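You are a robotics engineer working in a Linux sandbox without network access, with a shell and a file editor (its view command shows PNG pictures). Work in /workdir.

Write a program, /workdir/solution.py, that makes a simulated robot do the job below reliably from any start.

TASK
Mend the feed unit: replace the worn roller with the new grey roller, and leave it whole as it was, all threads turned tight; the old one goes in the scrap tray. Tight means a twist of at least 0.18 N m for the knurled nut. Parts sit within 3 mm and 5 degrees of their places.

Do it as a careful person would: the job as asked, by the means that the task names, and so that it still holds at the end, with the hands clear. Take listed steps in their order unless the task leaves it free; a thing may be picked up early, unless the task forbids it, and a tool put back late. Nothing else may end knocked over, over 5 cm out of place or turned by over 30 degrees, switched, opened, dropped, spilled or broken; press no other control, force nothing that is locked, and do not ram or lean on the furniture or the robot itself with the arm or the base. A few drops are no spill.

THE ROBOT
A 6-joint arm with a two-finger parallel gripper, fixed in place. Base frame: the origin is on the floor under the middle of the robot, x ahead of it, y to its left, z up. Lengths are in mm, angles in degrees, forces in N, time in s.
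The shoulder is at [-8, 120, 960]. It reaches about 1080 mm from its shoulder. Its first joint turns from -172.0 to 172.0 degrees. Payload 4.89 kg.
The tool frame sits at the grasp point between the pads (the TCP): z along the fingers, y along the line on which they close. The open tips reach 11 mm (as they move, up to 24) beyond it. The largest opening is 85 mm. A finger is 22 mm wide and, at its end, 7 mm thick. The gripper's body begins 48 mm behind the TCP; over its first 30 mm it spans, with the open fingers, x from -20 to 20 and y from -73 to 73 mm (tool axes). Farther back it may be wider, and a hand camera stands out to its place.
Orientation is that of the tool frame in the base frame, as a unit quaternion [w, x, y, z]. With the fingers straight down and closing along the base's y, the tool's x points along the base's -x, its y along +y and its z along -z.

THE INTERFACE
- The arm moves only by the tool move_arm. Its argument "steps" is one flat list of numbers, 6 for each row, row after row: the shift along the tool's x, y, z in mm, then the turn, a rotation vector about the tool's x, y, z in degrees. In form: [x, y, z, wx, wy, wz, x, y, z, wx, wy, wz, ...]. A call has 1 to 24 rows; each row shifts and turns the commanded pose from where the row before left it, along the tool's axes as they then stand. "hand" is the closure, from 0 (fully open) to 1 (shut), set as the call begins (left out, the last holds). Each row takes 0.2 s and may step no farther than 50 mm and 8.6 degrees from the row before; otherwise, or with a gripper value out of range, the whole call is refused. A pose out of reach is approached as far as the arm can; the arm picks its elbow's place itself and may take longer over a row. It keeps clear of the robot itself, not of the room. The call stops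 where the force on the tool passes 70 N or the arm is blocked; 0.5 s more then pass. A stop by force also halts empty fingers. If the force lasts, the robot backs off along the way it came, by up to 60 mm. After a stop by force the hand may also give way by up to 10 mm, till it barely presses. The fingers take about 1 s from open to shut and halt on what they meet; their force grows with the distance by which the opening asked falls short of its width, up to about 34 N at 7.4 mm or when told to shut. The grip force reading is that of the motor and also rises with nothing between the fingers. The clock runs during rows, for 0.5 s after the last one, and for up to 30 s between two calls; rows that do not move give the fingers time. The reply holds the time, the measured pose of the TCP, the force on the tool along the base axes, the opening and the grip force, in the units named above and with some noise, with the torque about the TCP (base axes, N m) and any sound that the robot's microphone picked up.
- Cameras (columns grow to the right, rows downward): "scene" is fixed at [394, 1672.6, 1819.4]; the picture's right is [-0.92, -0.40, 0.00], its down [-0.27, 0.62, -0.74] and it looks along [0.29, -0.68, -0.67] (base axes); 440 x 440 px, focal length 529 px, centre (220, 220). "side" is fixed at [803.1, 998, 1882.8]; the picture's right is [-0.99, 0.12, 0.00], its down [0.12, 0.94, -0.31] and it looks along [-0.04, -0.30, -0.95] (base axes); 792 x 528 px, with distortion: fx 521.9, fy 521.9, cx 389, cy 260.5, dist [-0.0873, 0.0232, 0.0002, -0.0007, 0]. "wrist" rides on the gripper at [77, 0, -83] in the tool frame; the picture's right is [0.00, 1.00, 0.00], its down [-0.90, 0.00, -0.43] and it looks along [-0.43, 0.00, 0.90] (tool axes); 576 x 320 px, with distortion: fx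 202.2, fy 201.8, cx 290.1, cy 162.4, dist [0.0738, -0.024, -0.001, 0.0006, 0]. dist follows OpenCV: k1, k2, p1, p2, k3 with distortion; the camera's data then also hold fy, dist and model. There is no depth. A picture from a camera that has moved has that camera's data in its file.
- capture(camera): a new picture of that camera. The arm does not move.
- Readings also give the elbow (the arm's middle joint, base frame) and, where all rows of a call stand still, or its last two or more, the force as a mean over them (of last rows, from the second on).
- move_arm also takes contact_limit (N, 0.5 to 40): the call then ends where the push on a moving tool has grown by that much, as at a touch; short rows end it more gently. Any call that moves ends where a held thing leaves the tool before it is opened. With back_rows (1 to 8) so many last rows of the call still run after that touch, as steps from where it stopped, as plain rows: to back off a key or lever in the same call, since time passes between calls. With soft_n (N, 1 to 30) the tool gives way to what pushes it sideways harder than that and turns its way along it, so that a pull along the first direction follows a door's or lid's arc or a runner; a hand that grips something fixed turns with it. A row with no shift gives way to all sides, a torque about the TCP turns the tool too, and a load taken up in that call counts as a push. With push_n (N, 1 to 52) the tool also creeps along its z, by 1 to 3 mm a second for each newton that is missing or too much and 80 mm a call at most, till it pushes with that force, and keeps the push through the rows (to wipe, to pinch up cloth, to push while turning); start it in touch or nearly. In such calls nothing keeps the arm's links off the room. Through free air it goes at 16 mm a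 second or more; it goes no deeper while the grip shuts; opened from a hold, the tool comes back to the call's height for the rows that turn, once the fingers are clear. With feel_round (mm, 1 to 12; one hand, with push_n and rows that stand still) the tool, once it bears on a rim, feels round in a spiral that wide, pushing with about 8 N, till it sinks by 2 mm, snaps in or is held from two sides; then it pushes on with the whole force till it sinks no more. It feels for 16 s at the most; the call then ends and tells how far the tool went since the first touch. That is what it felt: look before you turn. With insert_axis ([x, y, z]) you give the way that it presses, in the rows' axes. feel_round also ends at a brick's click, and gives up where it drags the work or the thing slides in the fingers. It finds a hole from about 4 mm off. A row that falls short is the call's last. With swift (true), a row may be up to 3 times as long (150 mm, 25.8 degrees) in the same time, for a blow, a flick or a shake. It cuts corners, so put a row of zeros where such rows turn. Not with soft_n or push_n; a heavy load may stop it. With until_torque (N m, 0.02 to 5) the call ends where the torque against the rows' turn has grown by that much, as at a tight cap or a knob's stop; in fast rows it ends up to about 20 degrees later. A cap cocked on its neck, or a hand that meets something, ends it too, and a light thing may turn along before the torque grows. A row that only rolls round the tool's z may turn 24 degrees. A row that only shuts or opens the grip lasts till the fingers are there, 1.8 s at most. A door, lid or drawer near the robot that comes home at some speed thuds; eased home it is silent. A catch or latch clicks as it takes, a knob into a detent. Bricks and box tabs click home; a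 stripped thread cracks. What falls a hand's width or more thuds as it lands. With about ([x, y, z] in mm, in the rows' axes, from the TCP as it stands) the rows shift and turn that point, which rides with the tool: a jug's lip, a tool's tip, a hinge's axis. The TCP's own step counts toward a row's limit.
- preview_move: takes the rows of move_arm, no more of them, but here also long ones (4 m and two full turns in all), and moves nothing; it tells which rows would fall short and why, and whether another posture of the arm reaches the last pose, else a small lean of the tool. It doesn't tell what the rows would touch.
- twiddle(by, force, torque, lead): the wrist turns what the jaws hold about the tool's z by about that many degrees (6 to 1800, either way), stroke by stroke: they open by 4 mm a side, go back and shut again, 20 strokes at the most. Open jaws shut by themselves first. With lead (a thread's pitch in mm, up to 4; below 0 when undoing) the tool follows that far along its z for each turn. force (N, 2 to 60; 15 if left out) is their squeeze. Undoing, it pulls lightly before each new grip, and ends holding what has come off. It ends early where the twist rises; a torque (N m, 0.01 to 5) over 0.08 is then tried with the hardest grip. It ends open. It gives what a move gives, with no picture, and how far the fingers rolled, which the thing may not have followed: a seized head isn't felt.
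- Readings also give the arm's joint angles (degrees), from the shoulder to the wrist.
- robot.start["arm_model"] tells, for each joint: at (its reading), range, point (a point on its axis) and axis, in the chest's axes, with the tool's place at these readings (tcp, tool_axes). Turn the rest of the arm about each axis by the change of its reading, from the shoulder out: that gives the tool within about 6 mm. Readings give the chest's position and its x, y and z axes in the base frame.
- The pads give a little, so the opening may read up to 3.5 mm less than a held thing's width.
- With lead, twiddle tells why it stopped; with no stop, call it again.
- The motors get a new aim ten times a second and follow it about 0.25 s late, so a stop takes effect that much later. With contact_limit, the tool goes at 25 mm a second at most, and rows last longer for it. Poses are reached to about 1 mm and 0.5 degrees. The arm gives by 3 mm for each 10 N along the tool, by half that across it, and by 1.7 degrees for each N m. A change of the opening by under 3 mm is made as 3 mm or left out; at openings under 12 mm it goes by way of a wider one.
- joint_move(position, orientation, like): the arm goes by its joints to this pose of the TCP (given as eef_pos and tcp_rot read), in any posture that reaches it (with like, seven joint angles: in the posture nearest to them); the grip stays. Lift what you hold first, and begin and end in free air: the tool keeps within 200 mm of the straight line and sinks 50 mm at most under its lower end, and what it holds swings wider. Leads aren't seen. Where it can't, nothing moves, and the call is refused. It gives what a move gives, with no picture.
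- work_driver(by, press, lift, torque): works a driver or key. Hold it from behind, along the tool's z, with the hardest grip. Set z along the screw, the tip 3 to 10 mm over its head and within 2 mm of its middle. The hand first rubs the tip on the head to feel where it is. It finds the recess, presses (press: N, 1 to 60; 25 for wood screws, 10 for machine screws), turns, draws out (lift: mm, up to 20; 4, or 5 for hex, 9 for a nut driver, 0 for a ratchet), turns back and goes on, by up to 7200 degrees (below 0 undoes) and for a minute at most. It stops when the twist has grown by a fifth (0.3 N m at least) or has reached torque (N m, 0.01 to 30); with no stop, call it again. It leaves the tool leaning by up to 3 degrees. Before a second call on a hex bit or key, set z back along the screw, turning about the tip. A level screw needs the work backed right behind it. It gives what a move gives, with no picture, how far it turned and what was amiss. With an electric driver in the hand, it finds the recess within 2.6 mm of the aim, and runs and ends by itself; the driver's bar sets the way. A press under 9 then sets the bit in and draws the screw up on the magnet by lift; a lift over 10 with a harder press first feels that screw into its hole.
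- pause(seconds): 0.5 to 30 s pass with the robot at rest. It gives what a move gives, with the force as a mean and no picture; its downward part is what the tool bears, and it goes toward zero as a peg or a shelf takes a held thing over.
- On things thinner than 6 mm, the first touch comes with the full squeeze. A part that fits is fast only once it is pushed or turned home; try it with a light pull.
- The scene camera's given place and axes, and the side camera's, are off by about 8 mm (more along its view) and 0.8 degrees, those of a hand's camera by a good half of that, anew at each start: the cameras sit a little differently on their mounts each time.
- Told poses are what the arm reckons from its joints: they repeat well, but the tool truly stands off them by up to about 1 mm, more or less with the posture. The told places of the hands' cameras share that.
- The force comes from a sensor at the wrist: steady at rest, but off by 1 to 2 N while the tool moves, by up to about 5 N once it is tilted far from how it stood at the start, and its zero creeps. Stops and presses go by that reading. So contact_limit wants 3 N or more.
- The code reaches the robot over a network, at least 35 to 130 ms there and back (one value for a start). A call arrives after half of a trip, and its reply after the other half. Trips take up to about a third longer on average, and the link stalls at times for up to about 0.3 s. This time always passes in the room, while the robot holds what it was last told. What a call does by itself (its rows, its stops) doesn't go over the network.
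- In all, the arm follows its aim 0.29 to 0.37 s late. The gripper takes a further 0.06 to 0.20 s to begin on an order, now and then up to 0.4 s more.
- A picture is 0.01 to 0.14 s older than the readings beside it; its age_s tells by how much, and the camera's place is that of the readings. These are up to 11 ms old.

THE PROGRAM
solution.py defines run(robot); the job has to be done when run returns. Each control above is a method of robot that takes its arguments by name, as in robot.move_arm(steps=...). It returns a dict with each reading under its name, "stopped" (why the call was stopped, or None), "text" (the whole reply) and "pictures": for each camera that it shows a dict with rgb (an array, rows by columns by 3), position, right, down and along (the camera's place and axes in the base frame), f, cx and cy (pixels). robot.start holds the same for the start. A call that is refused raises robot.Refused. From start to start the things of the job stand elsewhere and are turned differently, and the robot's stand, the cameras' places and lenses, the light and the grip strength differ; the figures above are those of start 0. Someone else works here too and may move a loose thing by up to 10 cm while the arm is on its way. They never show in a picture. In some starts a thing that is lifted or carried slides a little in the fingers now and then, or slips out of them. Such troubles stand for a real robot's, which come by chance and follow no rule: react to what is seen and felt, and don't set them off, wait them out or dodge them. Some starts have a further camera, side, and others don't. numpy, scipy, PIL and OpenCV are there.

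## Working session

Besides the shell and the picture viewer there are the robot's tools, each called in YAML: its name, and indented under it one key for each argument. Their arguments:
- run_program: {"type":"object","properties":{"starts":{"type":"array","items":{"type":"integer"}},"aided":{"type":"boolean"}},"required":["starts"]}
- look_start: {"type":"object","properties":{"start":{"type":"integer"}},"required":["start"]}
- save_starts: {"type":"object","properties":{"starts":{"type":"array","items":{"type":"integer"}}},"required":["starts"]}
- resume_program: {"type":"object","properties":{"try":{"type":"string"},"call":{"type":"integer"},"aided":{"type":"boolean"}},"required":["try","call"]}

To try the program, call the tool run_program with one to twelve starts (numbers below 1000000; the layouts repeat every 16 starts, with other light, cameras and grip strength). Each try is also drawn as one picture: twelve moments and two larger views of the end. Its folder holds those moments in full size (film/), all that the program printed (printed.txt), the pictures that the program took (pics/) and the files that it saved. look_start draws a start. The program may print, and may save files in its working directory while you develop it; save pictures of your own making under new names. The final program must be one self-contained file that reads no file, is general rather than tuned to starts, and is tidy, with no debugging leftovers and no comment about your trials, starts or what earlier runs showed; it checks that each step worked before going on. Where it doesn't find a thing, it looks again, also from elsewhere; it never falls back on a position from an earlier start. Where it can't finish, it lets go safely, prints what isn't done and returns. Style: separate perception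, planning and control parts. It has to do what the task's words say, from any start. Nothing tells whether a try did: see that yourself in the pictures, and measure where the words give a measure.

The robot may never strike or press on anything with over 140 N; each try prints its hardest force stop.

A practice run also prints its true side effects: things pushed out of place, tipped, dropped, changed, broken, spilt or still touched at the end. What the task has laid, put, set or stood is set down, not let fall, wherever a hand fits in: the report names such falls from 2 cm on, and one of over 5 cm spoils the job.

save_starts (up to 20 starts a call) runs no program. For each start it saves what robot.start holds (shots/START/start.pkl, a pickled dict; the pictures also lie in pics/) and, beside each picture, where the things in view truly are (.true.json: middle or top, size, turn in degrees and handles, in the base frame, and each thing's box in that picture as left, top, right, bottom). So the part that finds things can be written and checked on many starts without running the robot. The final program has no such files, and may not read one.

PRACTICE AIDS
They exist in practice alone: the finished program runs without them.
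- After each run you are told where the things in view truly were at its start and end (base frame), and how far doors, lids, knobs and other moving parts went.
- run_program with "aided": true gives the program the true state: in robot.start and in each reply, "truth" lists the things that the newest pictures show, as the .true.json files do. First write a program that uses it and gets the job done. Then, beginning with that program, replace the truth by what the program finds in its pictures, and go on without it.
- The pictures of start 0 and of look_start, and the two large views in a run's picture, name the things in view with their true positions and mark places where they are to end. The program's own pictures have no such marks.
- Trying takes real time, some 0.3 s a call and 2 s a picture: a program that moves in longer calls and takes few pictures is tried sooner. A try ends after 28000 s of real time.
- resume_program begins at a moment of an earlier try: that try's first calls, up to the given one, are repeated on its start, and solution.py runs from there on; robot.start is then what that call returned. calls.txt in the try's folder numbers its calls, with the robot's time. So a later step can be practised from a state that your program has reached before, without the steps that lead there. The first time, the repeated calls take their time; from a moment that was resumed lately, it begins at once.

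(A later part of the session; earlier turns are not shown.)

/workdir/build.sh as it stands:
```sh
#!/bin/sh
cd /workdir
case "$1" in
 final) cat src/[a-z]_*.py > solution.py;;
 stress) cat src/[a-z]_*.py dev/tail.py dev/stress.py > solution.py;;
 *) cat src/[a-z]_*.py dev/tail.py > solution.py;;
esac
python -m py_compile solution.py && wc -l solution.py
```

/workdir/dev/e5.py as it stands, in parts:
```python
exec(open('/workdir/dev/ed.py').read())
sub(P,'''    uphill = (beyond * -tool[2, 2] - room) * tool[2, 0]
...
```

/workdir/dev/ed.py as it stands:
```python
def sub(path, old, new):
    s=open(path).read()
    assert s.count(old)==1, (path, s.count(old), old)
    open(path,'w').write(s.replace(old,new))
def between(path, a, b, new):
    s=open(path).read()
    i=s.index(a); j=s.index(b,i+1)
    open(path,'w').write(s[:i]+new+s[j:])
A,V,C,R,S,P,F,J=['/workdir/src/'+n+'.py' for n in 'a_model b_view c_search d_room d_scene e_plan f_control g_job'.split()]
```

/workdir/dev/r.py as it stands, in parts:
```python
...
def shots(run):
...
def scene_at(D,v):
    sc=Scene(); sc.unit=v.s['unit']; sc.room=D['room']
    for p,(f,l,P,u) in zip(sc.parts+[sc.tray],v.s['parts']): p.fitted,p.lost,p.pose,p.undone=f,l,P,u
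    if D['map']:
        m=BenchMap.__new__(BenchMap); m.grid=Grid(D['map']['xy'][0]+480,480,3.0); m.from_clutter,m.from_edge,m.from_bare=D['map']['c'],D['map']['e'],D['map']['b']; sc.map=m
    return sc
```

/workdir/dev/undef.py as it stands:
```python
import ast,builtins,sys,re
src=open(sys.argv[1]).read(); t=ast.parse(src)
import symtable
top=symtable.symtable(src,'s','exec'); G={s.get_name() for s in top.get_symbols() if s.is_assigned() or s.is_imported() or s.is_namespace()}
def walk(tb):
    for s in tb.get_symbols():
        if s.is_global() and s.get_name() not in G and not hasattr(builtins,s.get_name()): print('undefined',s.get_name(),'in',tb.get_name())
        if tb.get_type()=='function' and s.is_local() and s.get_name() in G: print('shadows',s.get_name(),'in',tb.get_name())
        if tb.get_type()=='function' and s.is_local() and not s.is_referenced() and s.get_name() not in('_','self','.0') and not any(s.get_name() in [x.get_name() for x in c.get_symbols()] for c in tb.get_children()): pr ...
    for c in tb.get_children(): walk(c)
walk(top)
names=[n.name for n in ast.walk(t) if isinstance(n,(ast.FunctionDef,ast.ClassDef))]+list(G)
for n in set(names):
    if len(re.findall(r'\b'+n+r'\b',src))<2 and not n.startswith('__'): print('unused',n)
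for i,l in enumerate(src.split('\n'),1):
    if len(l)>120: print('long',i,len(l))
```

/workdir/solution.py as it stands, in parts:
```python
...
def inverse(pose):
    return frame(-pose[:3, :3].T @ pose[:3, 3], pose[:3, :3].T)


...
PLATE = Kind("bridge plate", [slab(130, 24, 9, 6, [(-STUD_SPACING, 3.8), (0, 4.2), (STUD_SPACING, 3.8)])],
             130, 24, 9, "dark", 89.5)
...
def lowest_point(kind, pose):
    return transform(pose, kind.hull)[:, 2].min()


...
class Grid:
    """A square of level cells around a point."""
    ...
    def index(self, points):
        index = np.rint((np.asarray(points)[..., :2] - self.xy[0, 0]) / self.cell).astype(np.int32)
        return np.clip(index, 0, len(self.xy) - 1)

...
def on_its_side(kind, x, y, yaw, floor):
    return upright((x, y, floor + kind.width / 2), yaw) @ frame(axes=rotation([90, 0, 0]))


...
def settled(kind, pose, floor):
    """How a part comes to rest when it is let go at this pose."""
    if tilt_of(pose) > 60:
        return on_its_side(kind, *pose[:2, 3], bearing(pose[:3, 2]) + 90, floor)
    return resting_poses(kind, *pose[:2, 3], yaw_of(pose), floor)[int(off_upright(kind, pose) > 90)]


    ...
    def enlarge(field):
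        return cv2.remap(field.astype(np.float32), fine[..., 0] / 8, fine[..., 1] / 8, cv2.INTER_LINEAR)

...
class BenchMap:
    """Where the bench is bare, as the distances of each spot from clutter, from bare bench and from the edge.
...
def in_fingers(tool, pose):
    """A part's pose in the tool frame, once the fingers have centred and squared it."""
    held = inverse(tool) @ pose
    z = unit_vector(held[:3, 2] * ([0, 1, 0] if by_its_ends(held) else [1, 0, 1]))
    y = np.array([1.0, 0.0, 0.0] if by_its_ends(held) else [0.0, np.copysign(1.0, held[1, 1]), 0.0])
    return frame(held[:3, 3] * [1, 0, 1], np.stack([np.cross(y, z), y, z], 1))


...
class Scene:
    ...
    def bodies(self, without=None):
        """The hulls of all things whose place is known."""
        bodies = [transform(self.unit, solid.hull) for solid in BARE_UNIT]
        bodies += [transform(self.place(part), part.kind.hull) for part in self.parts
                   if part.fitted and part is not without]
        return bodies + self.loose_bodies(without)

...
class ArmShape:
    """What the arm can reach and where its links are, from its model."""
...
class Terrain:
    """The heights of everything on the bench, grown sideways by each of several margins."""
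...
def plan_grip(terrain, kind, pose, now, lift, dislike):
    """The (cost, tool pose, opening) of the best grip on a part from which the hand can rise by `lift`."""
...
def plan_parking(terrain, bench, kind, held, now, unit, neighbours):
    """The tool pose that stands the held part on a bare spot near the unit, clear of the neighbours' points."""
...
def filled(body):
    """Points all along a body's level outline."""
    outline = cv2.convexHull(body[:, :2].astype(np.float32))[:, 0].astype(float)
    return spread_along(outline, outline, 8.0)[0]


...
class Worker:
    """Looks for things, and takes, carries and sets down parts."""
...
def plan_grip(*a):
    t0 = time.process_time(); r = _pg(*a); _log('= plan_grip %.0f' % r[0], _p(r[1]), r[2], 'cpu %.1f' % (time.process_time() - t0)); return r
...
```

```bash
cd /workdir; cat src/b_view.py src/d_room.py
```

```text
# ======================================================================================
# Perception
# ======================================================================================

def finger_reach(opening):
    """How far the fingertips stand beyond the TCP."""
    return float(np.interp(opening, [12, 25, 35, 42, 59, 85], [23.9, 23.6, 22.9, 22.1, 18.8, 10.7]))


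class View:
    """A picture of the hand camera. `mount` is the shared correction of the camera's told pose."""

    def __init__(self, picture, tool, opening, mount):
        axes = np.stack([picture["right"], picture["down"], picture["along"]], 1)
        self.told = frame(picture["position"], Rotation.from_matrix(axes).as_matrix())
        self.tool, self.opening, self.mount = tool, opening, mount
        self.focal = np.array([picture["f"], picture.get("fy", picture["f"])])
        self.centre = np.array([picture["cx"], picture["cy"]])
        self.dist = np.asarray(picture.get("dist", np.zeros(5)), float)
        self.image = cv2.GaussianBlur(np.asarray(picture["rgb"], np.float32), (0, 0), 0.6)
        self.free = np.zeros(self.image.shape[:2], np.uint8)
        self.hide_fingers()

    def without(self, bodies):
        """A copy that leaves out what these convex bodies cover."""
        twin = copy.copy(self)
        twin.free = self.free.copy()
        for body in bodies:
            twin.hide(body)
        return twin

    def pose(self, mount=None):
        mount = self.mount if mount is None else mount
        return self.told @ frame(mount[:3], rotation(mount[3:]))

    def project(self, points, mount=None):
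        local = transform(inverse(self.pose(mount)), points)
        depth = np.maximum(local[..., 2], 1e-3)
        x, y = local[..., 0] / depth, local[..., 1] / depth
        k1, k2, p1, p2, k3 = self.dist
        r2 = np.minimum(x * x + y * y, 3.5)
        gain = 1 + r2 * (k1 + r2 * (k2 + r2 * k3))
        xy = np.clip(x * y, -3.5, 3.5)
        u = x * gain + 2 * p1 * xy + p2 * (r2 + 2 * np.minimum(x * x, 3.5))
        v = y * gain + 2 * p2 * xy + p1 * (r2 + 2 * np.minimum(y * y, 3.5))
        return np.clip(np.stack([u, v], -1) * self.focal + self.centre, -1e4, 1e4)

    def rays(self, pixels):
        """The directions, in the base frame, along which these pixels look."""
        matrix = np.array([[self.focal[0], 0, self.centre[0]], [0, self.focal[1], self.centre[1]], [0, 0, 1]])
        flat = cv2.undistortPoints(np.asarray(pixels, float).reshape(-1, 1, 2), matrix, self.dist)[:, 0]
        return (np.column_stack([flat, np.ones(len(flat))]) @ self.pose()[:3, :3].T).reshape(*pixels.shape[:-1], 3)

    def sample(self, pixels, image=None):
        """The picture's values at an array (rows, columns, 2) of pixel positions."""
        pixels = np.asarray(pixels, np.float32)
        return cv2.remap(self.image if image is None else image, pixels[..., 0], pixels[..., 1],
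                         cv2.INTER_LINEAR, borderMode=cv2.BORDER_CONSTANT)

    def shows(self, pixels):
        height, width = self.free.shape
        u, v = np.rint(pixels[..., 0]).astype(int), np.rint(pixels[..., 1]).astype(int)
        return self.free[np.clip(v, 0, height - 1), np.clip(u, 0, width - 1)] > 0

    def hull_of(self, points):
        return cv2.convexHull(np.rint(self.project(points)).astype(np.int32))

    def hide(self, points):
        """Leaves out what the hull of these points covers."""
        hull = self.hull_of(points)
        cv2.fillConvexPoly(self.free, hull, 0)
        cv2.polylines(self.free, [hull], True, 0, 5)

    def hide_fingers(self):
        """Marks the whole picture as usable but for the fingers."""
        self.free[2:-2, 2:-2] = 1
        half, tip = self.opening / 2, finger_reach(self.opening)
        pad = [(x, y, z) for x in (-11.5, 11.5) for y in (half, half + 8) for z in (tip, tip - 38)]
        back = [(x, y, z) for x in (-14, 14) for y, z in
                ((half + 6, tip - 8), (half + 15, tip - 20), (half + 3, tip - 50), (half + 24, tip - 50))]
        link = [(x, y, z) for x in (-20, 20) for y, z in
                ((half + 4, tip - 44), (half + 26, tip - 42), (74, -48), (74, -80), (8, -75))]
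        for piece in (pad, back, link):
            for side in (1, -1):
                self.hide(transform(self.tool, np.array(piece) * [1, side, 1]))
        self.hide(transform(self.tool, [(x, y, z) for x in (-22, 22) for y in (-40, 40) for z in (-50, -80)]))


@dataclass
class Edges:
    """Points on a model's edges as one view shows them, with the outward normals in the picture."""
    points: np.ndarray
    normals: np.ndarray
    weights: np.ndarray
    is_hole: np.ndarray


def spread_along(line, pixels, spacing):
    """Points on a closed line that lie evenly spaced in the picture, and the line's direction at them."""
    line, pixels = np.vstack([line, line[:1]]), np.vstack([pixels, pixels[:1]])
    steps = np.diff(pixels, axis=0)
    run = np.concatenate([[0], np.cumsum(np.linalg.norm(steps, axis=1) + 1e-9)])
    count = int(np.clip(run[-1] / spacing, 8, 160))
    at = (np.arange(count) + 0.5) * run[-1] / count
    piece = np.searchsorted(run, at) - 1
    share = ((at - run[piece]) / (run[piece + 1] - run[piece]))[:, None]
    return line[piece] + share * (line[piece + 1] - line[piece]), unit_vector(line[piece + 1] - line[piece])


def visible_edges(view, solids, pose, spacing=2.5):
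    """The outlines, rims and holes of the solids that the view can see at this pose."""
    eye = transform(inverse(pose), view.pose()[:3, 3])
    outlines, found = [], []
    for index, solid in enumerate(solids):
        pixels = view.project(transform(pose, solid.hull))
        order = cv2.convexHull(pixels.astype(np.float32), returnPoints=False)[:, 0]
        outlines.append(pixels[order])
        if solid.weight == 0:
            continue
        lines = [(solid.hull[order], solid.weight, "outline")]
        for group, weight, sort in ((solid.rims, 0.5, "rim"), (solid.holes, 2.0, "hole")):
            lines += [(line, solid.weight * weight, sort) for line, side in group if side * (eye[2] - line[0, 2]) > 5]
        for line, weight, sort in lines:
            pixels = view.project(transform(pose, line))
            points, tangents = spread_along(line, pixels, spacing / 2 if sort == "hole" else spacing)
            at = view.project(transform(pose, points))
            along = unit_vector(view.project(transform(pose, points + 0.1 * tangents)) - at)
            normals = along[:, ::-1] * [1, -1]
            normals *= np.sign(np.sum(normals * (at - pixels.mean(0))))
            keep = view.shows(at)
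            if sort == "rim":
                keep &= depth_inside(outlines[index], at) > 2.5
            found.append((index, points[keep], at[keep], normals[keep], weight, sort == "hole"))
    heights = [transform(pose, solid.hull)[:, 2].max() for solid in solids]
    edges = []
    for index, points, at, normals, weight, is_hole in found:
        keep = np.ones(len(points), bool)
        level = transform(pose, points)[:, 2]
        for other, outline in enumerate(outlines):
            if other != index and len(points):
                keep &= (level > heights[other] - 0.6) | (depth_inside(outline, at) < -1.0)
        count = int(keep.sum())
        edges.append((points[keep], normals[keep], np.full(count, weight), np.full(count, is_hole)))
    return Edges(*(np.concatenate(column) for column in zip(*edges)))


def depth_inside(polygon, pixels):
    """How deep the pixels lie inside a convex polygon; below zero outside."""
    normals = unit_vector(np.roll(polygon, -1, 0) - polygon)[:, ::-1] * [1, -1]
    offsets = np.sum(normals * polygon, 1)
    sign = np.sign(np.sum(offsets - normals @ polygon.mean(0)))
    return np.min(sign * (offsets - pixels @ normals.T), axis=1)


def nearest_edge(view, pixels, edges, reach):
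    """Searches along each normal for the picture's edge: its offset in pixels and its clarity, 0 to 1."""
    offsets = np.arange(-reach - 1, reach + 1.01, 0.5)
    line = pixels[:, None] + offsets[None, :, None] * edges.normals[:, None]
    aside = 0.7 * (edges.normals[:, ::-1] * [1, -1])[:, None]
    left, right = view.sample(line + aside), view.sample(line - aside)
    profile = (left + right) / 2
    gain = 300 / (profile[:, 1:-1] + 200)
    slope = gain * (profile[:, 2:] - profile[:, :-2])
    across, along = np.mean(slope ** 2, -1), np.mean((gain * (left - right)[:, 1:-1] / 1.4) ** 2, -1)
    strength = np.sqrt(across)
    strength[edges.is_hole] *= slope[edges.is_hole].mean(-1) > 0
    aligned = (across / (across + along + 1e-6)) ** 3
    peaks = (strength[:, 1:-1] >= strength[:, :-2]) & (strength[:, 1:-1] > strength[:, 2:])
    rating = peaks * (aligned * np.sqrt(strength))[:, 1:-1] * np.exp(-0.5 * (offsets[2:-2] / reach) ** 2)
    rows, best = np.arange(len(pixels)), np.argmax(rating, 1) + 1
    before, peak, after = (strength[rows, best + step] for step in (-1, 0, 1))
    fine = 0.25 * (before - after) / np.minimum(before - 2 * peak + after, -1e-6)
    clarity = (rating[rows, best - 1] > 0) * aligned[rows, best] * peak ** 2 / (peak ** 2 + 5.0 ** 2)
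    return offsets[best + 1] + np.clip(fine, -0.25, 0.25), clarity


def nudged(pose, change, axes):
    """The pose shifted by change[:3] and turned about its own middle by change[3:], along these axes."""
    return frame(pose[:3, 3] + axes @ change[:3], rotation(axes @ change[3:]) @ pose[:3, :3])


FLAT = (20, 20, 0, 0, 0, 20)       # how far a pose may give: x, y, z and the three turns
ROUND = (20, 20, 0, 0, 0, 0)
SINKING = (20, 20, 20, 0, 0, 20)
ANYHOW = (20, 20, 10, 30, 30, 30)
MOUNT_PLAY = (5, 5, 5, 0.5, 0.5, 0.5)


def fit_edges(views, solids, pose, play=FLAT, reaches=(6, 4, 2.5, 1.5, 1.5), calibrate=False, axes=np.eye(3)):
    """Moves the pose, and with `calibrate` the camera's mount, until the edges lie on the pictures' edges."""
    mount = views[0].mount
    play = np.concatenate([play, MOUNT_PLAY if calibrate else np.zeros(6)])
    free = np.flatnonzero(play)
    total = np.concatenate([np.zeros(6), mount])
    for reach in reaches:
        rows, errors, weights = [], [], []
        for view in views:
            edges = visible_edges(view, solids, pose)
            if len(edges.points) < 5:
                continue
            at = view.project(transform(pose, edges.points))
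            offset, clarity = nearest_edge(view, at, edges, reach)
            columns = []
            for index in free:
                change = np.eye(12)[index] * 0.01
                moved = view.project(transform(nudged(pose, change[:6], axes), edges.points), mount + change[6:])
                columns.append(np.sum((moved - at) * edges.normals, 1) / 0.01)
            rows.append(np.stack(columns, 1))
            errors.append(offset)
            weights.append(clarity * edges.weights)
        if not rows:
            break
        rows, errors, weights = np.vstack(rows), np.concatenate(errors), np.concatenate(weights)
        step, prior = np.zeros(len(free)), 1 / play[free] ** 2
        for _ in range(6):
            robust = weights / (1 + ((errors - rows @ step) / (0.3 * reach)) ** 2)
            step = np.linalg.solve(rows.T @ (rows * robust[:, None]) + np.diag(prior),
                                   rows.T @ (robust * errors) - prior * total[free])
        change = np.zeros(12)
        change[free] = step
        total += change
        pose = nudged(pose, change[:6], axes)
        mount += change[6:]
    return pose


def edge_support(views, solids, pose):
    """The share of the visible edges that the pictures confirm, and the number of edge points."""
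    confirmed = seen = count = 0.0
    for view in views:
        edges = visible_edges(view, solids, pose)
        if len(edges.points) >= 5:
            offset, clarity = nearest_edge(view, view.project(transform(pose, edges.points)), edges, 2.0)
            confirmed += np.sum(edges.weights * clarity * np.exp(-0.5 * (offset / 0.8) ** 2))
            seen += edges.weights.sum()
            count += len(edges.points)
    return confirmed / max(seen, 1e-9), count


TALL = 125.0      # higher than the unit


def stereo_points(reference, others, lowest, highest):
    """Points on whatever has texture, found by sweeping a level plane through views from near one another."""
    eye = reference.pose()[:3, 3]
    rows, columns = reference.free.shape
    coarse = np.stack(np.meshgrid(np.arange(0, columns + 8, 8), np.arange(0, rows + 8, 8)), -1)
    fine = np.stack(np.meshgrid(np.arange(columns), np.arange(rows)), -1).astype(np.float32)
    rays = reference.rays(coarse)
    rays /= np.maximum(-rays[..., 2:], 0.2)
    drops = 1 / np.linspace(1 / (eye[2] - lowest), 1 / (eye[2] - highest), 80)

    def enlarge(field):
        return cv2.remap(field.astype(np.float32), fine[..., 0] / 8, fine[..., 1] / 8, cv2.INTER_LINEAR)

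    def mean(image):
        return cv2.blur(image, (7, 7))

    grey = reference.image.mean(2)
    level = mean(grey)
    spread = np.maximum(mean(grey * grey) - level ** 2, 0) + 1
    greys = [np.dstack([view.image.mean(2), view.free.astype(np.float32)]) for view in others]
    match = np.zeros((len(drops), rows, columns), np.float32)
    for index, drop in enumerate(drops):
        scores = []
        for view, image in zip(others, greys):
            seen, free = cv2.split(view.sample(enlarge(view.project(eye + rays * drop)), image))
            seen_level = mean(seen)
            seen_spread = np.maximum(mean(seen * seen) - seen_level ** 2, 0) + 1
            score = (mean(seen * grey) - seen_level * level) / (0.5 * (spread + seen_spread))
            scores.append(np.where(mean(free) > 0.99, score, 0))
        match[index] = np.sort(scores, 0)[-3:].mean(0)
    best = match.argmax(0)
    rival = np.where(np.abs(np.arange(len(drops))[:, None, None] - best) > 3, match, 0).max(0)
    sure = (match.max(0) > 0.75) & (match.max(0) > rival + 0.15) & (best > 0) & (best < len(drops) - 1)
    sure &= cv2.erode(reference.free, np.ones((7, 7), np.uint8)) > 0
    sure &= np.hypot(cv2.Sobel(grey, cv2.CV_32F, 1, 0), cv2.Sobel(grey, cv2.CV_32F, 0, 1)) > 25
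    return (eye + enlarge(rays) * drops[best][..., None])[sure]


def bench_height(points):
    """The lowest height at which many of the points lie."""
    counts, borders = np.histogram(points[:, 2], np.arange(points[:, 2].min(), points[:, 2].max() + 8, 4))
    counts = ndimage.gaussian_filter1d(counts.astype(float), 1.5)
    peaks = np.flatnonzero((counts == ndimage.maximum_filter1d(counts, 5)) & (counts > 0.3 * counts.max()))
    return float(borders[peaks[0]] + 2)


def obstacle_tops(points, bench, cell=6.0):
    """One point for the top of each cell in which something stands; stray points are left out."""
    points = points[points[:, 2] > bench + 14]
    points = points[cKDTree(points).query_ball_point(points, 10.0, return_length=True) >= 10]
    points = points[np.argsort(-points[:, 2])]
    tops = points[np.unique(np.floor(points[:, :2] / cell), axis=0, return_index=True)[1]]
    return tops[cKDTree(tops).query_ball_point(tops, 35.0, return_length=True) >= 7]


def boards(tops, bench):
    """Points all over the large, steep, flat faces among the tall things, whose blank margins give no points."""
    tall = tops[tops[:, 2] > bench + TALL]
    near = cKDTree(tall).sparse_distance_matrix(cKDTree(tall), 30.0)
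    count, labels = connected_components(near, directed=False)
    faces = [tall[:0]]
    for group in (tall[labels == label] for label in range(count) if np.sum(labels == label) > 100):
        flat = group
        for tolerance in (30, 15, 10, 10):
            middle = flat.mean(0)
            normal = np.linalg.eigh(np.cov(flat.T))[1][:, 0]
            flat = group[np.abs((group - middle) @ normal) < tolerance]
        if len(flat) > 0.8 * len(group) and abs(normal[2]) < 0.8:
            level = unit_vector(np.cross(UP, normal))
            rising = np.cross(normal, level)
            along, up = (flat - middle) @ level, (flat - middle) @ rising
            steps = np.meshgrid(np.arange(along.min(), along.max() + 2, 4.0),
                                np.arange((bench - middle[2]) / rising[2], up.max() + 20, 4.0))
            faces.append(middle + np.outer(steps[0], level) + np.outer(steps[1], rising))
    return np.vstack(faces)


class BenchMap:
    """Where the bench is bare, as the distances of each spot from clutter, from bare bench and from the edge.

    `black_things` are points over the black things on it, which are too dark to be measured.
    """

    def __init__(self, views, centre):
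        self.grid = Grid(centre, 480, 3.0)
        plain, dark, black, seen = np.zeros((4, *self.grid.xy.shape[:2]))
        near = np.linalg.norm(self.grid.xy - centre[:2], axis=-1) < 300
        for view in views:
            rgb, shown = self.grid.look(view, centre[2])
            if (shown & near).sum() < 2000:
                continue
            relative = np.log((rgb + 10) / (usual_colour(rgb[shown & near]) + 10))
            light, tint = relative.mean(-1), np.ptp(relative, axis=-1)
            even = ndimage.maximum_filter(light, 3) - ndimage.minimum_filter(light, 3) < 0.14
            plain += shown & even & (tint < 0.16) & (light > -0.6)
            dark += shown & (light < -0.7)
            black += shown & (light < -0.7) & (tint < 0.35)
            seen += shown
        labels, _ = ndimage.label(ndimage.binary_opening((plain > 0.6 * seen) & (seen >= 3), np.ones((3, 3))))
        bare = (labels > 0) & (labels == np.argmax(np.bincount(labels[near & (labels > 0)], minlength=1)))
        beyond = ndimage.binary_opening(dark >= 0.8 * seen, np.ones((25, 25)))
        self.from_clutter, self.from_edge, self.from_bare = (
            self.grid.cell * ndimage.distance_transform_edt(np.pad(mask, 1, constant_values=border))[1:-1, 1:-1]
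            for mask, border in ((bare, False), (~beyond, False), (~bare, True)))
        black = ndimage.binary_closing(black > 0.6 * seen, np.ones((5, 5)))
        labels, _ = ndimage.label(ndimage.binary_opening(black, np.ones((9, 9))))
        small = np.bincount(labels.ravel()) * self.grid.cell ** 2 < 150 ** 2
        self.black_things = np.insert(self.grid.xy[small[labels]], 2, centre[2] + 55, axis=1)


@dataclass
class Region:
    """Where to search: within a radius of a point and no farther than `slack` from bare bench."""
    centre: np.ndarray
    radius: float
    bench: BenchMap
    slack: float

    def holds(self, xy):
        return ((np.linalg.norm(xy - self.centre[:2], axis=-1) <= self.radius)
                & (self.bench.grid.value(self.bench.from_bare, xy) <= self.slack))
```

```bash
cd /workdir; cat > /tmp/e.py <<'EOF'
exec(open('/workdir/dev/ed.py').read())
import re
sub(R,'''    def enlarge(field):
        return cv2.remap(field.astype''','''    def enlarge(values):
        return cv2.remap(values.astype''')
s=open(V).read()
i=s.index('def spread_along'); j=s.index('def visible_edges')
s=s[:i]+re.sub(r'\brun\b','along',s[i:j])+s[j:]
open(V,'w').write(s)
EOF
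python /tmp/e.py; awk 'length>120' src/*.py
cat > dev/mkresume.py <<'EOF'
# mkresume.py run n : solution.py that goes on from capture n of that run with the state of that moment
import pickle,sys,glob,zlib,base64,os,numpy as np
run=glob.glob(f'/workdir/runs/*{sys.argv[1]}')[-1]; D=pickle.load(open(run+'/dev.pkl','rb'))
s=[s for s in D['shots'] if s['n']==int(sys.argv[2])][0]
m={k:(v.astype(np.float16) if k!='xy' else v) for k,v in D['map'].items()}
st=dict(room=D['room'].astype(np.float32),map=m,start={k:v for k,v in D['start'].items() if k not in('truth','text')},mount=s['mount'],unit=s['unit'],parts=s['parts'],n=s['n'])
os.system('/workdir/build.sh '+(sys.argv[3] if len(sys.argv)>3 else ''))
open('/workdir/solution.py','a').write('''
import zlib, base64
_ST = pickle.loads(zlib.decompress(base64.b64decode(%r)))
_init3 = Worker.__init__
def _init4(s, robot):
    robot.start = dict(_ST['start'], **robot.start); _init3(s, robot); sc = s.scene; _STATE['n'] = _ST['n']
    sc.unit, sc.room = _ST['unit'], _ST['room'].astype(float); s.arm.mount[:] = _ST['mount']
    for p, (f, l, P, u) in zip(sc.parts + [sc.tray], _ST['parts']): p.fitted, p.lost, p.pose, p.undone = f, l, P, u
    m = sc.map = BenchMap.__new__(BenchMap); M = _ST['map']; m.grid = Grid(M['xy'][0] + 480, 480, 3.0)
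    m.from_clutter, m.from_edge, m.from_bare = (M[k].astype(float) for k in 'ceb')
Worker.__init__ = _init4
''' % base64.b64encode(zlib.compress(pickle.dumps(st),9)).decode())
print(os.path.getsize('/workdir/solution.py'))
EOF
python dev/mkresume.py 020_start40 343
cat > /tmp/t.py <<'EOF'
exec(open('/workdir/dev/r.py').read())
D,V=shots('020_start40'); sc=scene_at(D,V[343]); shape=ArmShape(D['start'])
pose=on_its_side(PLATE,760,525,32,780)
T=Terrain(shape,sc.unit[:3,3],sc.room,sc.bodies(sc.plate))
c,tool,o=plan_grip(T,PLATE,pose,V[343].tool,34,lambda t:0); print(c,tool,o)
held=in_fingers(tool,pose); print(held, inverse(tool)@pose)
nb=np.vstack([filled(b) for b in sc.bodies()])
t=plan_parking(T,sc.map,PLATE,held,tool,sc.unit,nb); print(t,t@held,lowest_point(PLATE,t@held), settled(PLATE,t@held,780))
EOF
python /tmp/t.py
```

```text
2356 solution.py
314059
2.835869315488772 [[ -0.85  -0.53   0.   760.  ]
 [ -0.53   0.85   0.   525.  ]
 [  0.     0.    -1.   813.4 ]
 [  0.     0.     0.     1.  ]] 21.0
[[ 1.   0.  -0.   0. ]
 [ 0.   0.  -1.   0. ]
 [ 0.   1.  -0.  21.4]
 [ 0.   0.   0.   1. ]] [[-1.   0.  -0.   0. ]
 [ 0.   0.  -1.   0. ]
 [ 0.  -1.  -0.  21.4]
 [ 0.   0.   0.   1. ]]
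[[ -0.87  -0.41   0.29 763.94]
 [ -0.5    0.71  -0.5  489.11]
 [  0.    -0.57  -0.82 811.32]
 [  0.     0.     0.     1.  ]] [[ -0.87   0.29   0.41 770.08]
 [ -0.5   -0.5   -0.71 478.48]
 [  0.    -0.82   0.57 793.79]
 [  0.     0.     0.     1.  ]] 781.3816482381235 [[ -0.87   0.5    0.   770.08]
 [ -0.5   -0.87   0.   478.48]
 [  0.     0.     1.   784.5 ]
 [  0.     0.     0.     1.  ]]
```

resume_program:
  try: "020_start40"
  call: 343
  aided: true

```text
start 40: the program ran to its end; ended at 970 s after 240 calls; force stops 0; side effects: none; picture: runs/021_start40/film.png
truly, at the start (base frame, mm): feed unit middle [675.0, 608.0, 831.0], turned 31.0 degrees; drive gear middle [675.0, 608.0, 807.0], turned 31.0 degrees; grey roller middle [722.0, 509.0, 800.0], turned 136.0 degrees; brass bush middle [675.0, 608.0, 858.0], turned 32.0 degrees; bridge plate middle [675.0, 608.0, 869.0], turned 31.0 degrees; knurled nut middle [631.0, 581.0, 881.0], turned 32.0 degrees; knurled nut middle [719.0, 635.0, 881.0], turned 32.0 degrees; worn roller middle [675.0, 608.0, 832.0], turned 32.0 degrees; scrap top [815.0, 303.0, 784.0], turned -63.0 degrees
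truly, at the end (base frame, mm): feed unit middle [663.0, 587.0, 831.0], turned 33.0 degrees; drive gear middle [663.0, 587.0, 807.0], turned 33.0 degrees; grey roller middle [663.0, 587.0, 832.0], turned 89.0 degrees; brass bush middle [662.0, 587.0, 858.0], turned -26.0 degrees; bridge plate middle [662.0, 587.0, 869.0], turned 34.0 degrees; knurled nut middle [619.0, 559.0, 881.0], turned -29.0 degrees; knurled nut middle [706.0, 616.0, 881.0], turned 156.0 degrees; worn roller middle [815.0, 302.0, 804.0], turned 31.0 degrees; scrap top [815.0, 303.0, 784.0], turned -63.0 degrees; scrap tray middle [815.0, 303.0, 794.0], turned -63.0 degrees; speed dial middle [957.0, 429.0, 834.0], turned to -45.0 degrees (shut -45.0, open 45.0); skiver switch middle [922.0, 466.0, 831.0], turned to 9.0 degrees (shut 9.0, open -9.0); bench brush middle [1055.0, 245.0, 798.0], turned -45.0 degrees; chestnut leather offcut middle [848.0, 566.0, 781.0], turned -95.0 degrees; burnishing wheel middle [1122.0, 405.0, 875.0], turned to 0.0 degrees (shut 0.0, open 360.0); burnisher switch middle [1128.0, 280.0, 817.0], turned to 9.0 degrees (shut 9.0, open -9.0)
truly, parts that move: foot lift lever turns from 0 (shut) to 60 (open) degrees: -0 at the start, -0 to -0 on the way, -0 at the end; brown leather turns from 0 (shut) to 80 (open) degrees: 0.6 at the start, 0.6 to 0.6 on the way, 0.6 at the end; thickness dial turns from -60 (shut) to 120 (open) degrees: 0 at the start, 0 to 0 on the way, 0 at the end; presser foot slides from 0 (shut) to 8 (open) mm: 0.4 at the start, 0.4 to 0.4 on the way, 0.4 at the end; small knurled knob turns from -180 (shut) to 180 (open) degrees: 0 at the start, 0 to 0 on the way, 0 at the end; spindle feed knob turns from -180 (shut) to 180 (open) degrees: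 0 at the start, 0 to 0 on the way, 0 at the end; wide knurled knob turns from -180 (shut) to 180 (open) degrees: 0 at the start, 0 to 0 on the way, 0 at the end; brown leather turns from 0 (shut) to 80 (open) degrees: 0.6 at the start, 0.6 to 0.6 on the way, 0.6 at the end
Done: the grey roller is in, both nuts are tight and the worn roller is in the tray.
sim 970 real 613 cpu 12 calls 583
```

```bash
cd /workdir; grep -v '> travel' runs/021_start40/log.txt | sed 's/  */ /g' | cut -c1-210 | grep -v "swift" | head -50
```

```text
 343 0.0 > search bridge plate
 343 0.0 > look_around 
 349 586.5 = track_unit True [661.5 587.4 780.0 y33.6 t0.0] err [-0.5 0.4 0. ] yaw 34.0 tilt 0 0.52/811 0.52/811 cpu 0.3
 349 586.5 = is_seated bridge plate False err [-98.5 61.4 77.5] yaw 32.0 tilt 90 0.14/480 cpu 0.0
 349 586.5 = candidates bridge plate [('0.50', '[759.8 525.3 792.0 y32.5 t90.0]', 'err [-0.2 -0.7 0. ] yaw 32.0 tilt 90')] cpu 1.1
 349 586.5 > look_around 
 355 594.8 = examine bridge plate 0.55 [760.0 525.7 792.0 y32.5 t90.0] up 90 err [ 0. -0.3 0. ] yaw 32.0 tilt 90 0.55/398 0.56/395 0.56/395 0.56/395 0.56/395 0.56/398 0.19/399 0.56/395 cpu 0.5
 355 594.8 > fit bridge plate
 355 594.8 > make_room 
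 355 594.8 > fetch bridge plate
 355 594.8 > pick bridge plate
 355 594.8 = plan_grip 3 [760.0 525.7 813.4 y-147.5 t0.0] 21.0 cpu 0.0
 356 597.4 . 1 {'hand': 0.75} [760.0, 525.2, 971.8] y-112 t0.1 F [0.8, -0.8, 0.0] Mz -0.01 o 21.3 
 358 600.5 = track bridge plate True [761.4 524.5 792.0 y32.5 t90.0] err [ 1.4 -1.5 0. ] yaw 32.0 tilt 90 0.64/143 0.64/143 cpu 0.0
 359 601.9 > descend 
 360 603.4 . 4 {'contact_limit': 5.0} [761.4, 525.2, 813.2] y33 t0.2 F [0.7, 0.0, 0.6] Mz 0.01 o 21.3 
 361 604.3 . 1 [761.4, 525.2, 813.3] y33 t0.2 F [0.5, 0.2, 0.5] Mz 0.01 o 21.3 
 362 605.2 . 1 [761.0, 523.6, 813.5] y33 t0.2 F [1.1, -0.1, 1.0] Mz -0.01 o 21.3 
 363 605.2 = track bridge plate True [761.6 524.7 792.0 y32.4 t90.0] err [ 1.6 -1.3 0. ] yaw 32.0 tilt 90 0.65/160 0.65/160 cpu 0.0
 364 606.5 . 1 {'hand': 1.0} [760.9, 523.6, 813.5] y33 t0.2 F [0.8, 0.0, 0.9] Mz 0.0 o 8.7 
 365 606.5 = grip bridge plate was [-1.2 0.0 21.5 y0.0 t90.0] now [-1.1 -1.0 21.5 y-0.1 t90.0] err [ 1.4 -0.6 -0. ] yaw 32.0 tilt 90 0.56/89
 365 606.5 > lift 
 366 608.7 . 7 {'contact_limit': 9.0} [760.9, 523.8, 838.1] y33 t0.2 F [0.0, -0.2, -1.6] Mz 0.0 o 8.7 
 366 608.7 > park 
 366 608.7 > set_down 
 368 616.0 . 10 {'contact_limit': 4.0} [761.9, 489.7, 810.3] y30 t34.8 F [-0.7, -0.4, -1.7] Mz 0.08 o 8.7 S 10: contact; the commanded pose now lies on the row's line
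 368 616.0 > let_go 
 369 617.3 . 1 {'hand': 0.75} [762.0, 489.7, 810.4] y30 t34.8 F [-0.6, 0.3, 0.4] Mz 0.06 o 20.7 
 370 618.8 > search bridge plate
 370 618.8 > look_around 
 372 624.2 . 1 {'hand': 0.0} [769.2, 477.8, 1000.1] y165 t0.3 F [0.7, -0.6, 0.3] Mz 0.0 o 84.7 
 377 629.9 = track_unit True [661.5 587.1 780.0 y33.2 t0.0] err [-0.5 0.1 0. ] yaw 34.0 tilt 0 0.50/981 0.50/980 cpu 0.3
 377 629.9 = is_seated bridge plate False err [-104.5 105.1 85.5] yaw 28.0 tilt 0 0.07/572 cpu 0.0
 377 629.9 = candidates bridge plate [('0.58', '[766.0 482.3 784.5 y28.4 t0.0]', 'err [0. 0.3 0.5] yaw 28.0 tilt 0'), ('0.32', '[720.0 457.4 784.5 y28.2 t0.0]', 'err [-46. -24.6 0.5] yaw 28.0 tilt 0'), ('0.32',
 377 629.9 > look_around 
 383 638.6 = examine bridge plate 0.51 [766.3 482.3 784.5 y28.4 t0.0] up 0 err [0.3 0.3 0.5] yaw 28.0 tilt 0 0.16/406 0.51/411 0.50/414 0.51/410 0.51/410 0.51/411 0.51/411 0.32/395 cpu 0.5
 383 638.6 > fit bridge plate
 383 638.6 > make_room 
 383 638.6 > fetch bridge plate
 383 638.6 > pick bridge plate
 383 638.6 = plan_grip 3 [766.3 482.3 805.6 y-151.6 t0.0] 36.0 cpu 0.0
 384 641.0 . 1 {'hand': 0.58} [765.7, 481.1, 964.5] y165 t0.3 F [0.3, -0.1, 0.1] Mz -0.01 o 35.9 
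 386 643.9 = track bridge plate True [767.1 481.0 784.5 y-151.6 t0.0] err [ 1.1 -1. 0.5] yaw 28.0 tilt 0 0.78/228 0.78/228 cpu 0.0
 387 645.3 > descend 
 388 646.8 . 4 {'contact_limit': 5.0} [767.0, 480.6, 805.2] y29 t0.3 F [0.0, -0.1, 0.4] Mz 0.02 o 35.9 
 389 646.8 = track bridge plate True [767.5 481.2 784.5 y-151.8 t0.0] err [ 1.5 -0.8 0.5] yaw 28.0 tilt 0 0.53/266 0.53/266 cpu 0.0
 390 648.5 . 1 {'hand': 1.0} [767.1, 480.6, 805.4] y28 t0.3 F [-0.8, -0.4, 6.8] Mz -0.01 o 23.9 
 391 648.5 = grip bridge plate was [-0.5 0.0 20.9 y0.0 t0.3] now [-0.2 -1.0 20.9 y0.1 t0.3] err [ 0.8 -1.1 -0.5] yaw 28.0 tilt 0 0.57/216
 391 648.5 > lift 
 392 650.7 . 7 {'contact_limit': 9.0} [767.1, 479.7, 830.2] y28 t0.3 F [0.6, 0.0, -1.5] Mz -0.02 o 23.9 
```

```bash
cd /workdir; ./build.sh final; python dev/undef.py solution.py; ./build.sh
```

```text
2272 solution.py
shadows z in ring
shadows x in ring
shadows z in rounded_rectangle
shadows x in moved
shadows z in moved
shadows side in moved
unused local bore in turned
unused local radius in turned
unused local top in turned
shadows r in turned
shadows z in turned
shadows side in turned
unused local length in slab
unused local width in slab
unused local height in slab
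unused local corner in slab
shadows side in slab
shadows x in slab
shadows r in slab
shadows solid in hull
shadows solid in unit_solids
shadows x in project
shadows y in project
unused local half in hide_fingers
unused local tip in hide_fingers
shadows side in hide_fingers
shadows x in hide_fingers
shadows y in hide_fingers
shadows z in hide_fingers
unused local eye in visible_edges
shadows solid in visible_edges
shadows side in visible_edges
shadows z in look
shadows z in find_blobs
unused local band in find_blobs
unused local sector in find_blobs
shadows z in find_outlines
shadows solid in find_outlines
shadows side in find_outlines
unused local score in find_outlines
shadows x in on_its_side
shadows y in on_its_side
shadows x in resting_poses
shadows y in resting_poses
shadows x in search_unit
shadows y in search_unit
shadows solid in as_screen
shadows z in in_fingers
shadows y in in_fingers
shadows solid in bodies
unused local bodies in screened
shadows solid in track_unit
unused local pose in floors_under
unused local others in candidates
shadows z in polar
shadows x in posture
shadows z in posture
unused local yaw0 in blend
unused local lean0 in blend
unused local yaw1 in blend
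unused local lean1 in blend
shadows x in box_points
shadows y in box_points
shadows z in box_points
unused local spacing in box_points
unused local index in depths
shadows z in plan_route
shadows side in approaches
unused local cost in grip_choices
unused local tool in grip_choices
unused local way in grip_choices
unused local rate in grip_choices
unused local top in plan_drag
unused local yaw in plan_drag
unused local points in plan_strokes
unused local terrain in plan_touch
unused local now in plan_touch
unused local points in plan_touch
unused local points in plan_outlooks
unused local swing in plan_outlooks
unused local terrain in plan_sliding
unused local seat in plan_sliding
unused local shift in plan_sliding
unused local points in plan_sliding
shadows x in pose
shadows y in pose
shadows z in pose
unused local step in follow
unused local turn in follow
unused local start in start_thread
unused run
2356 solution.py
```

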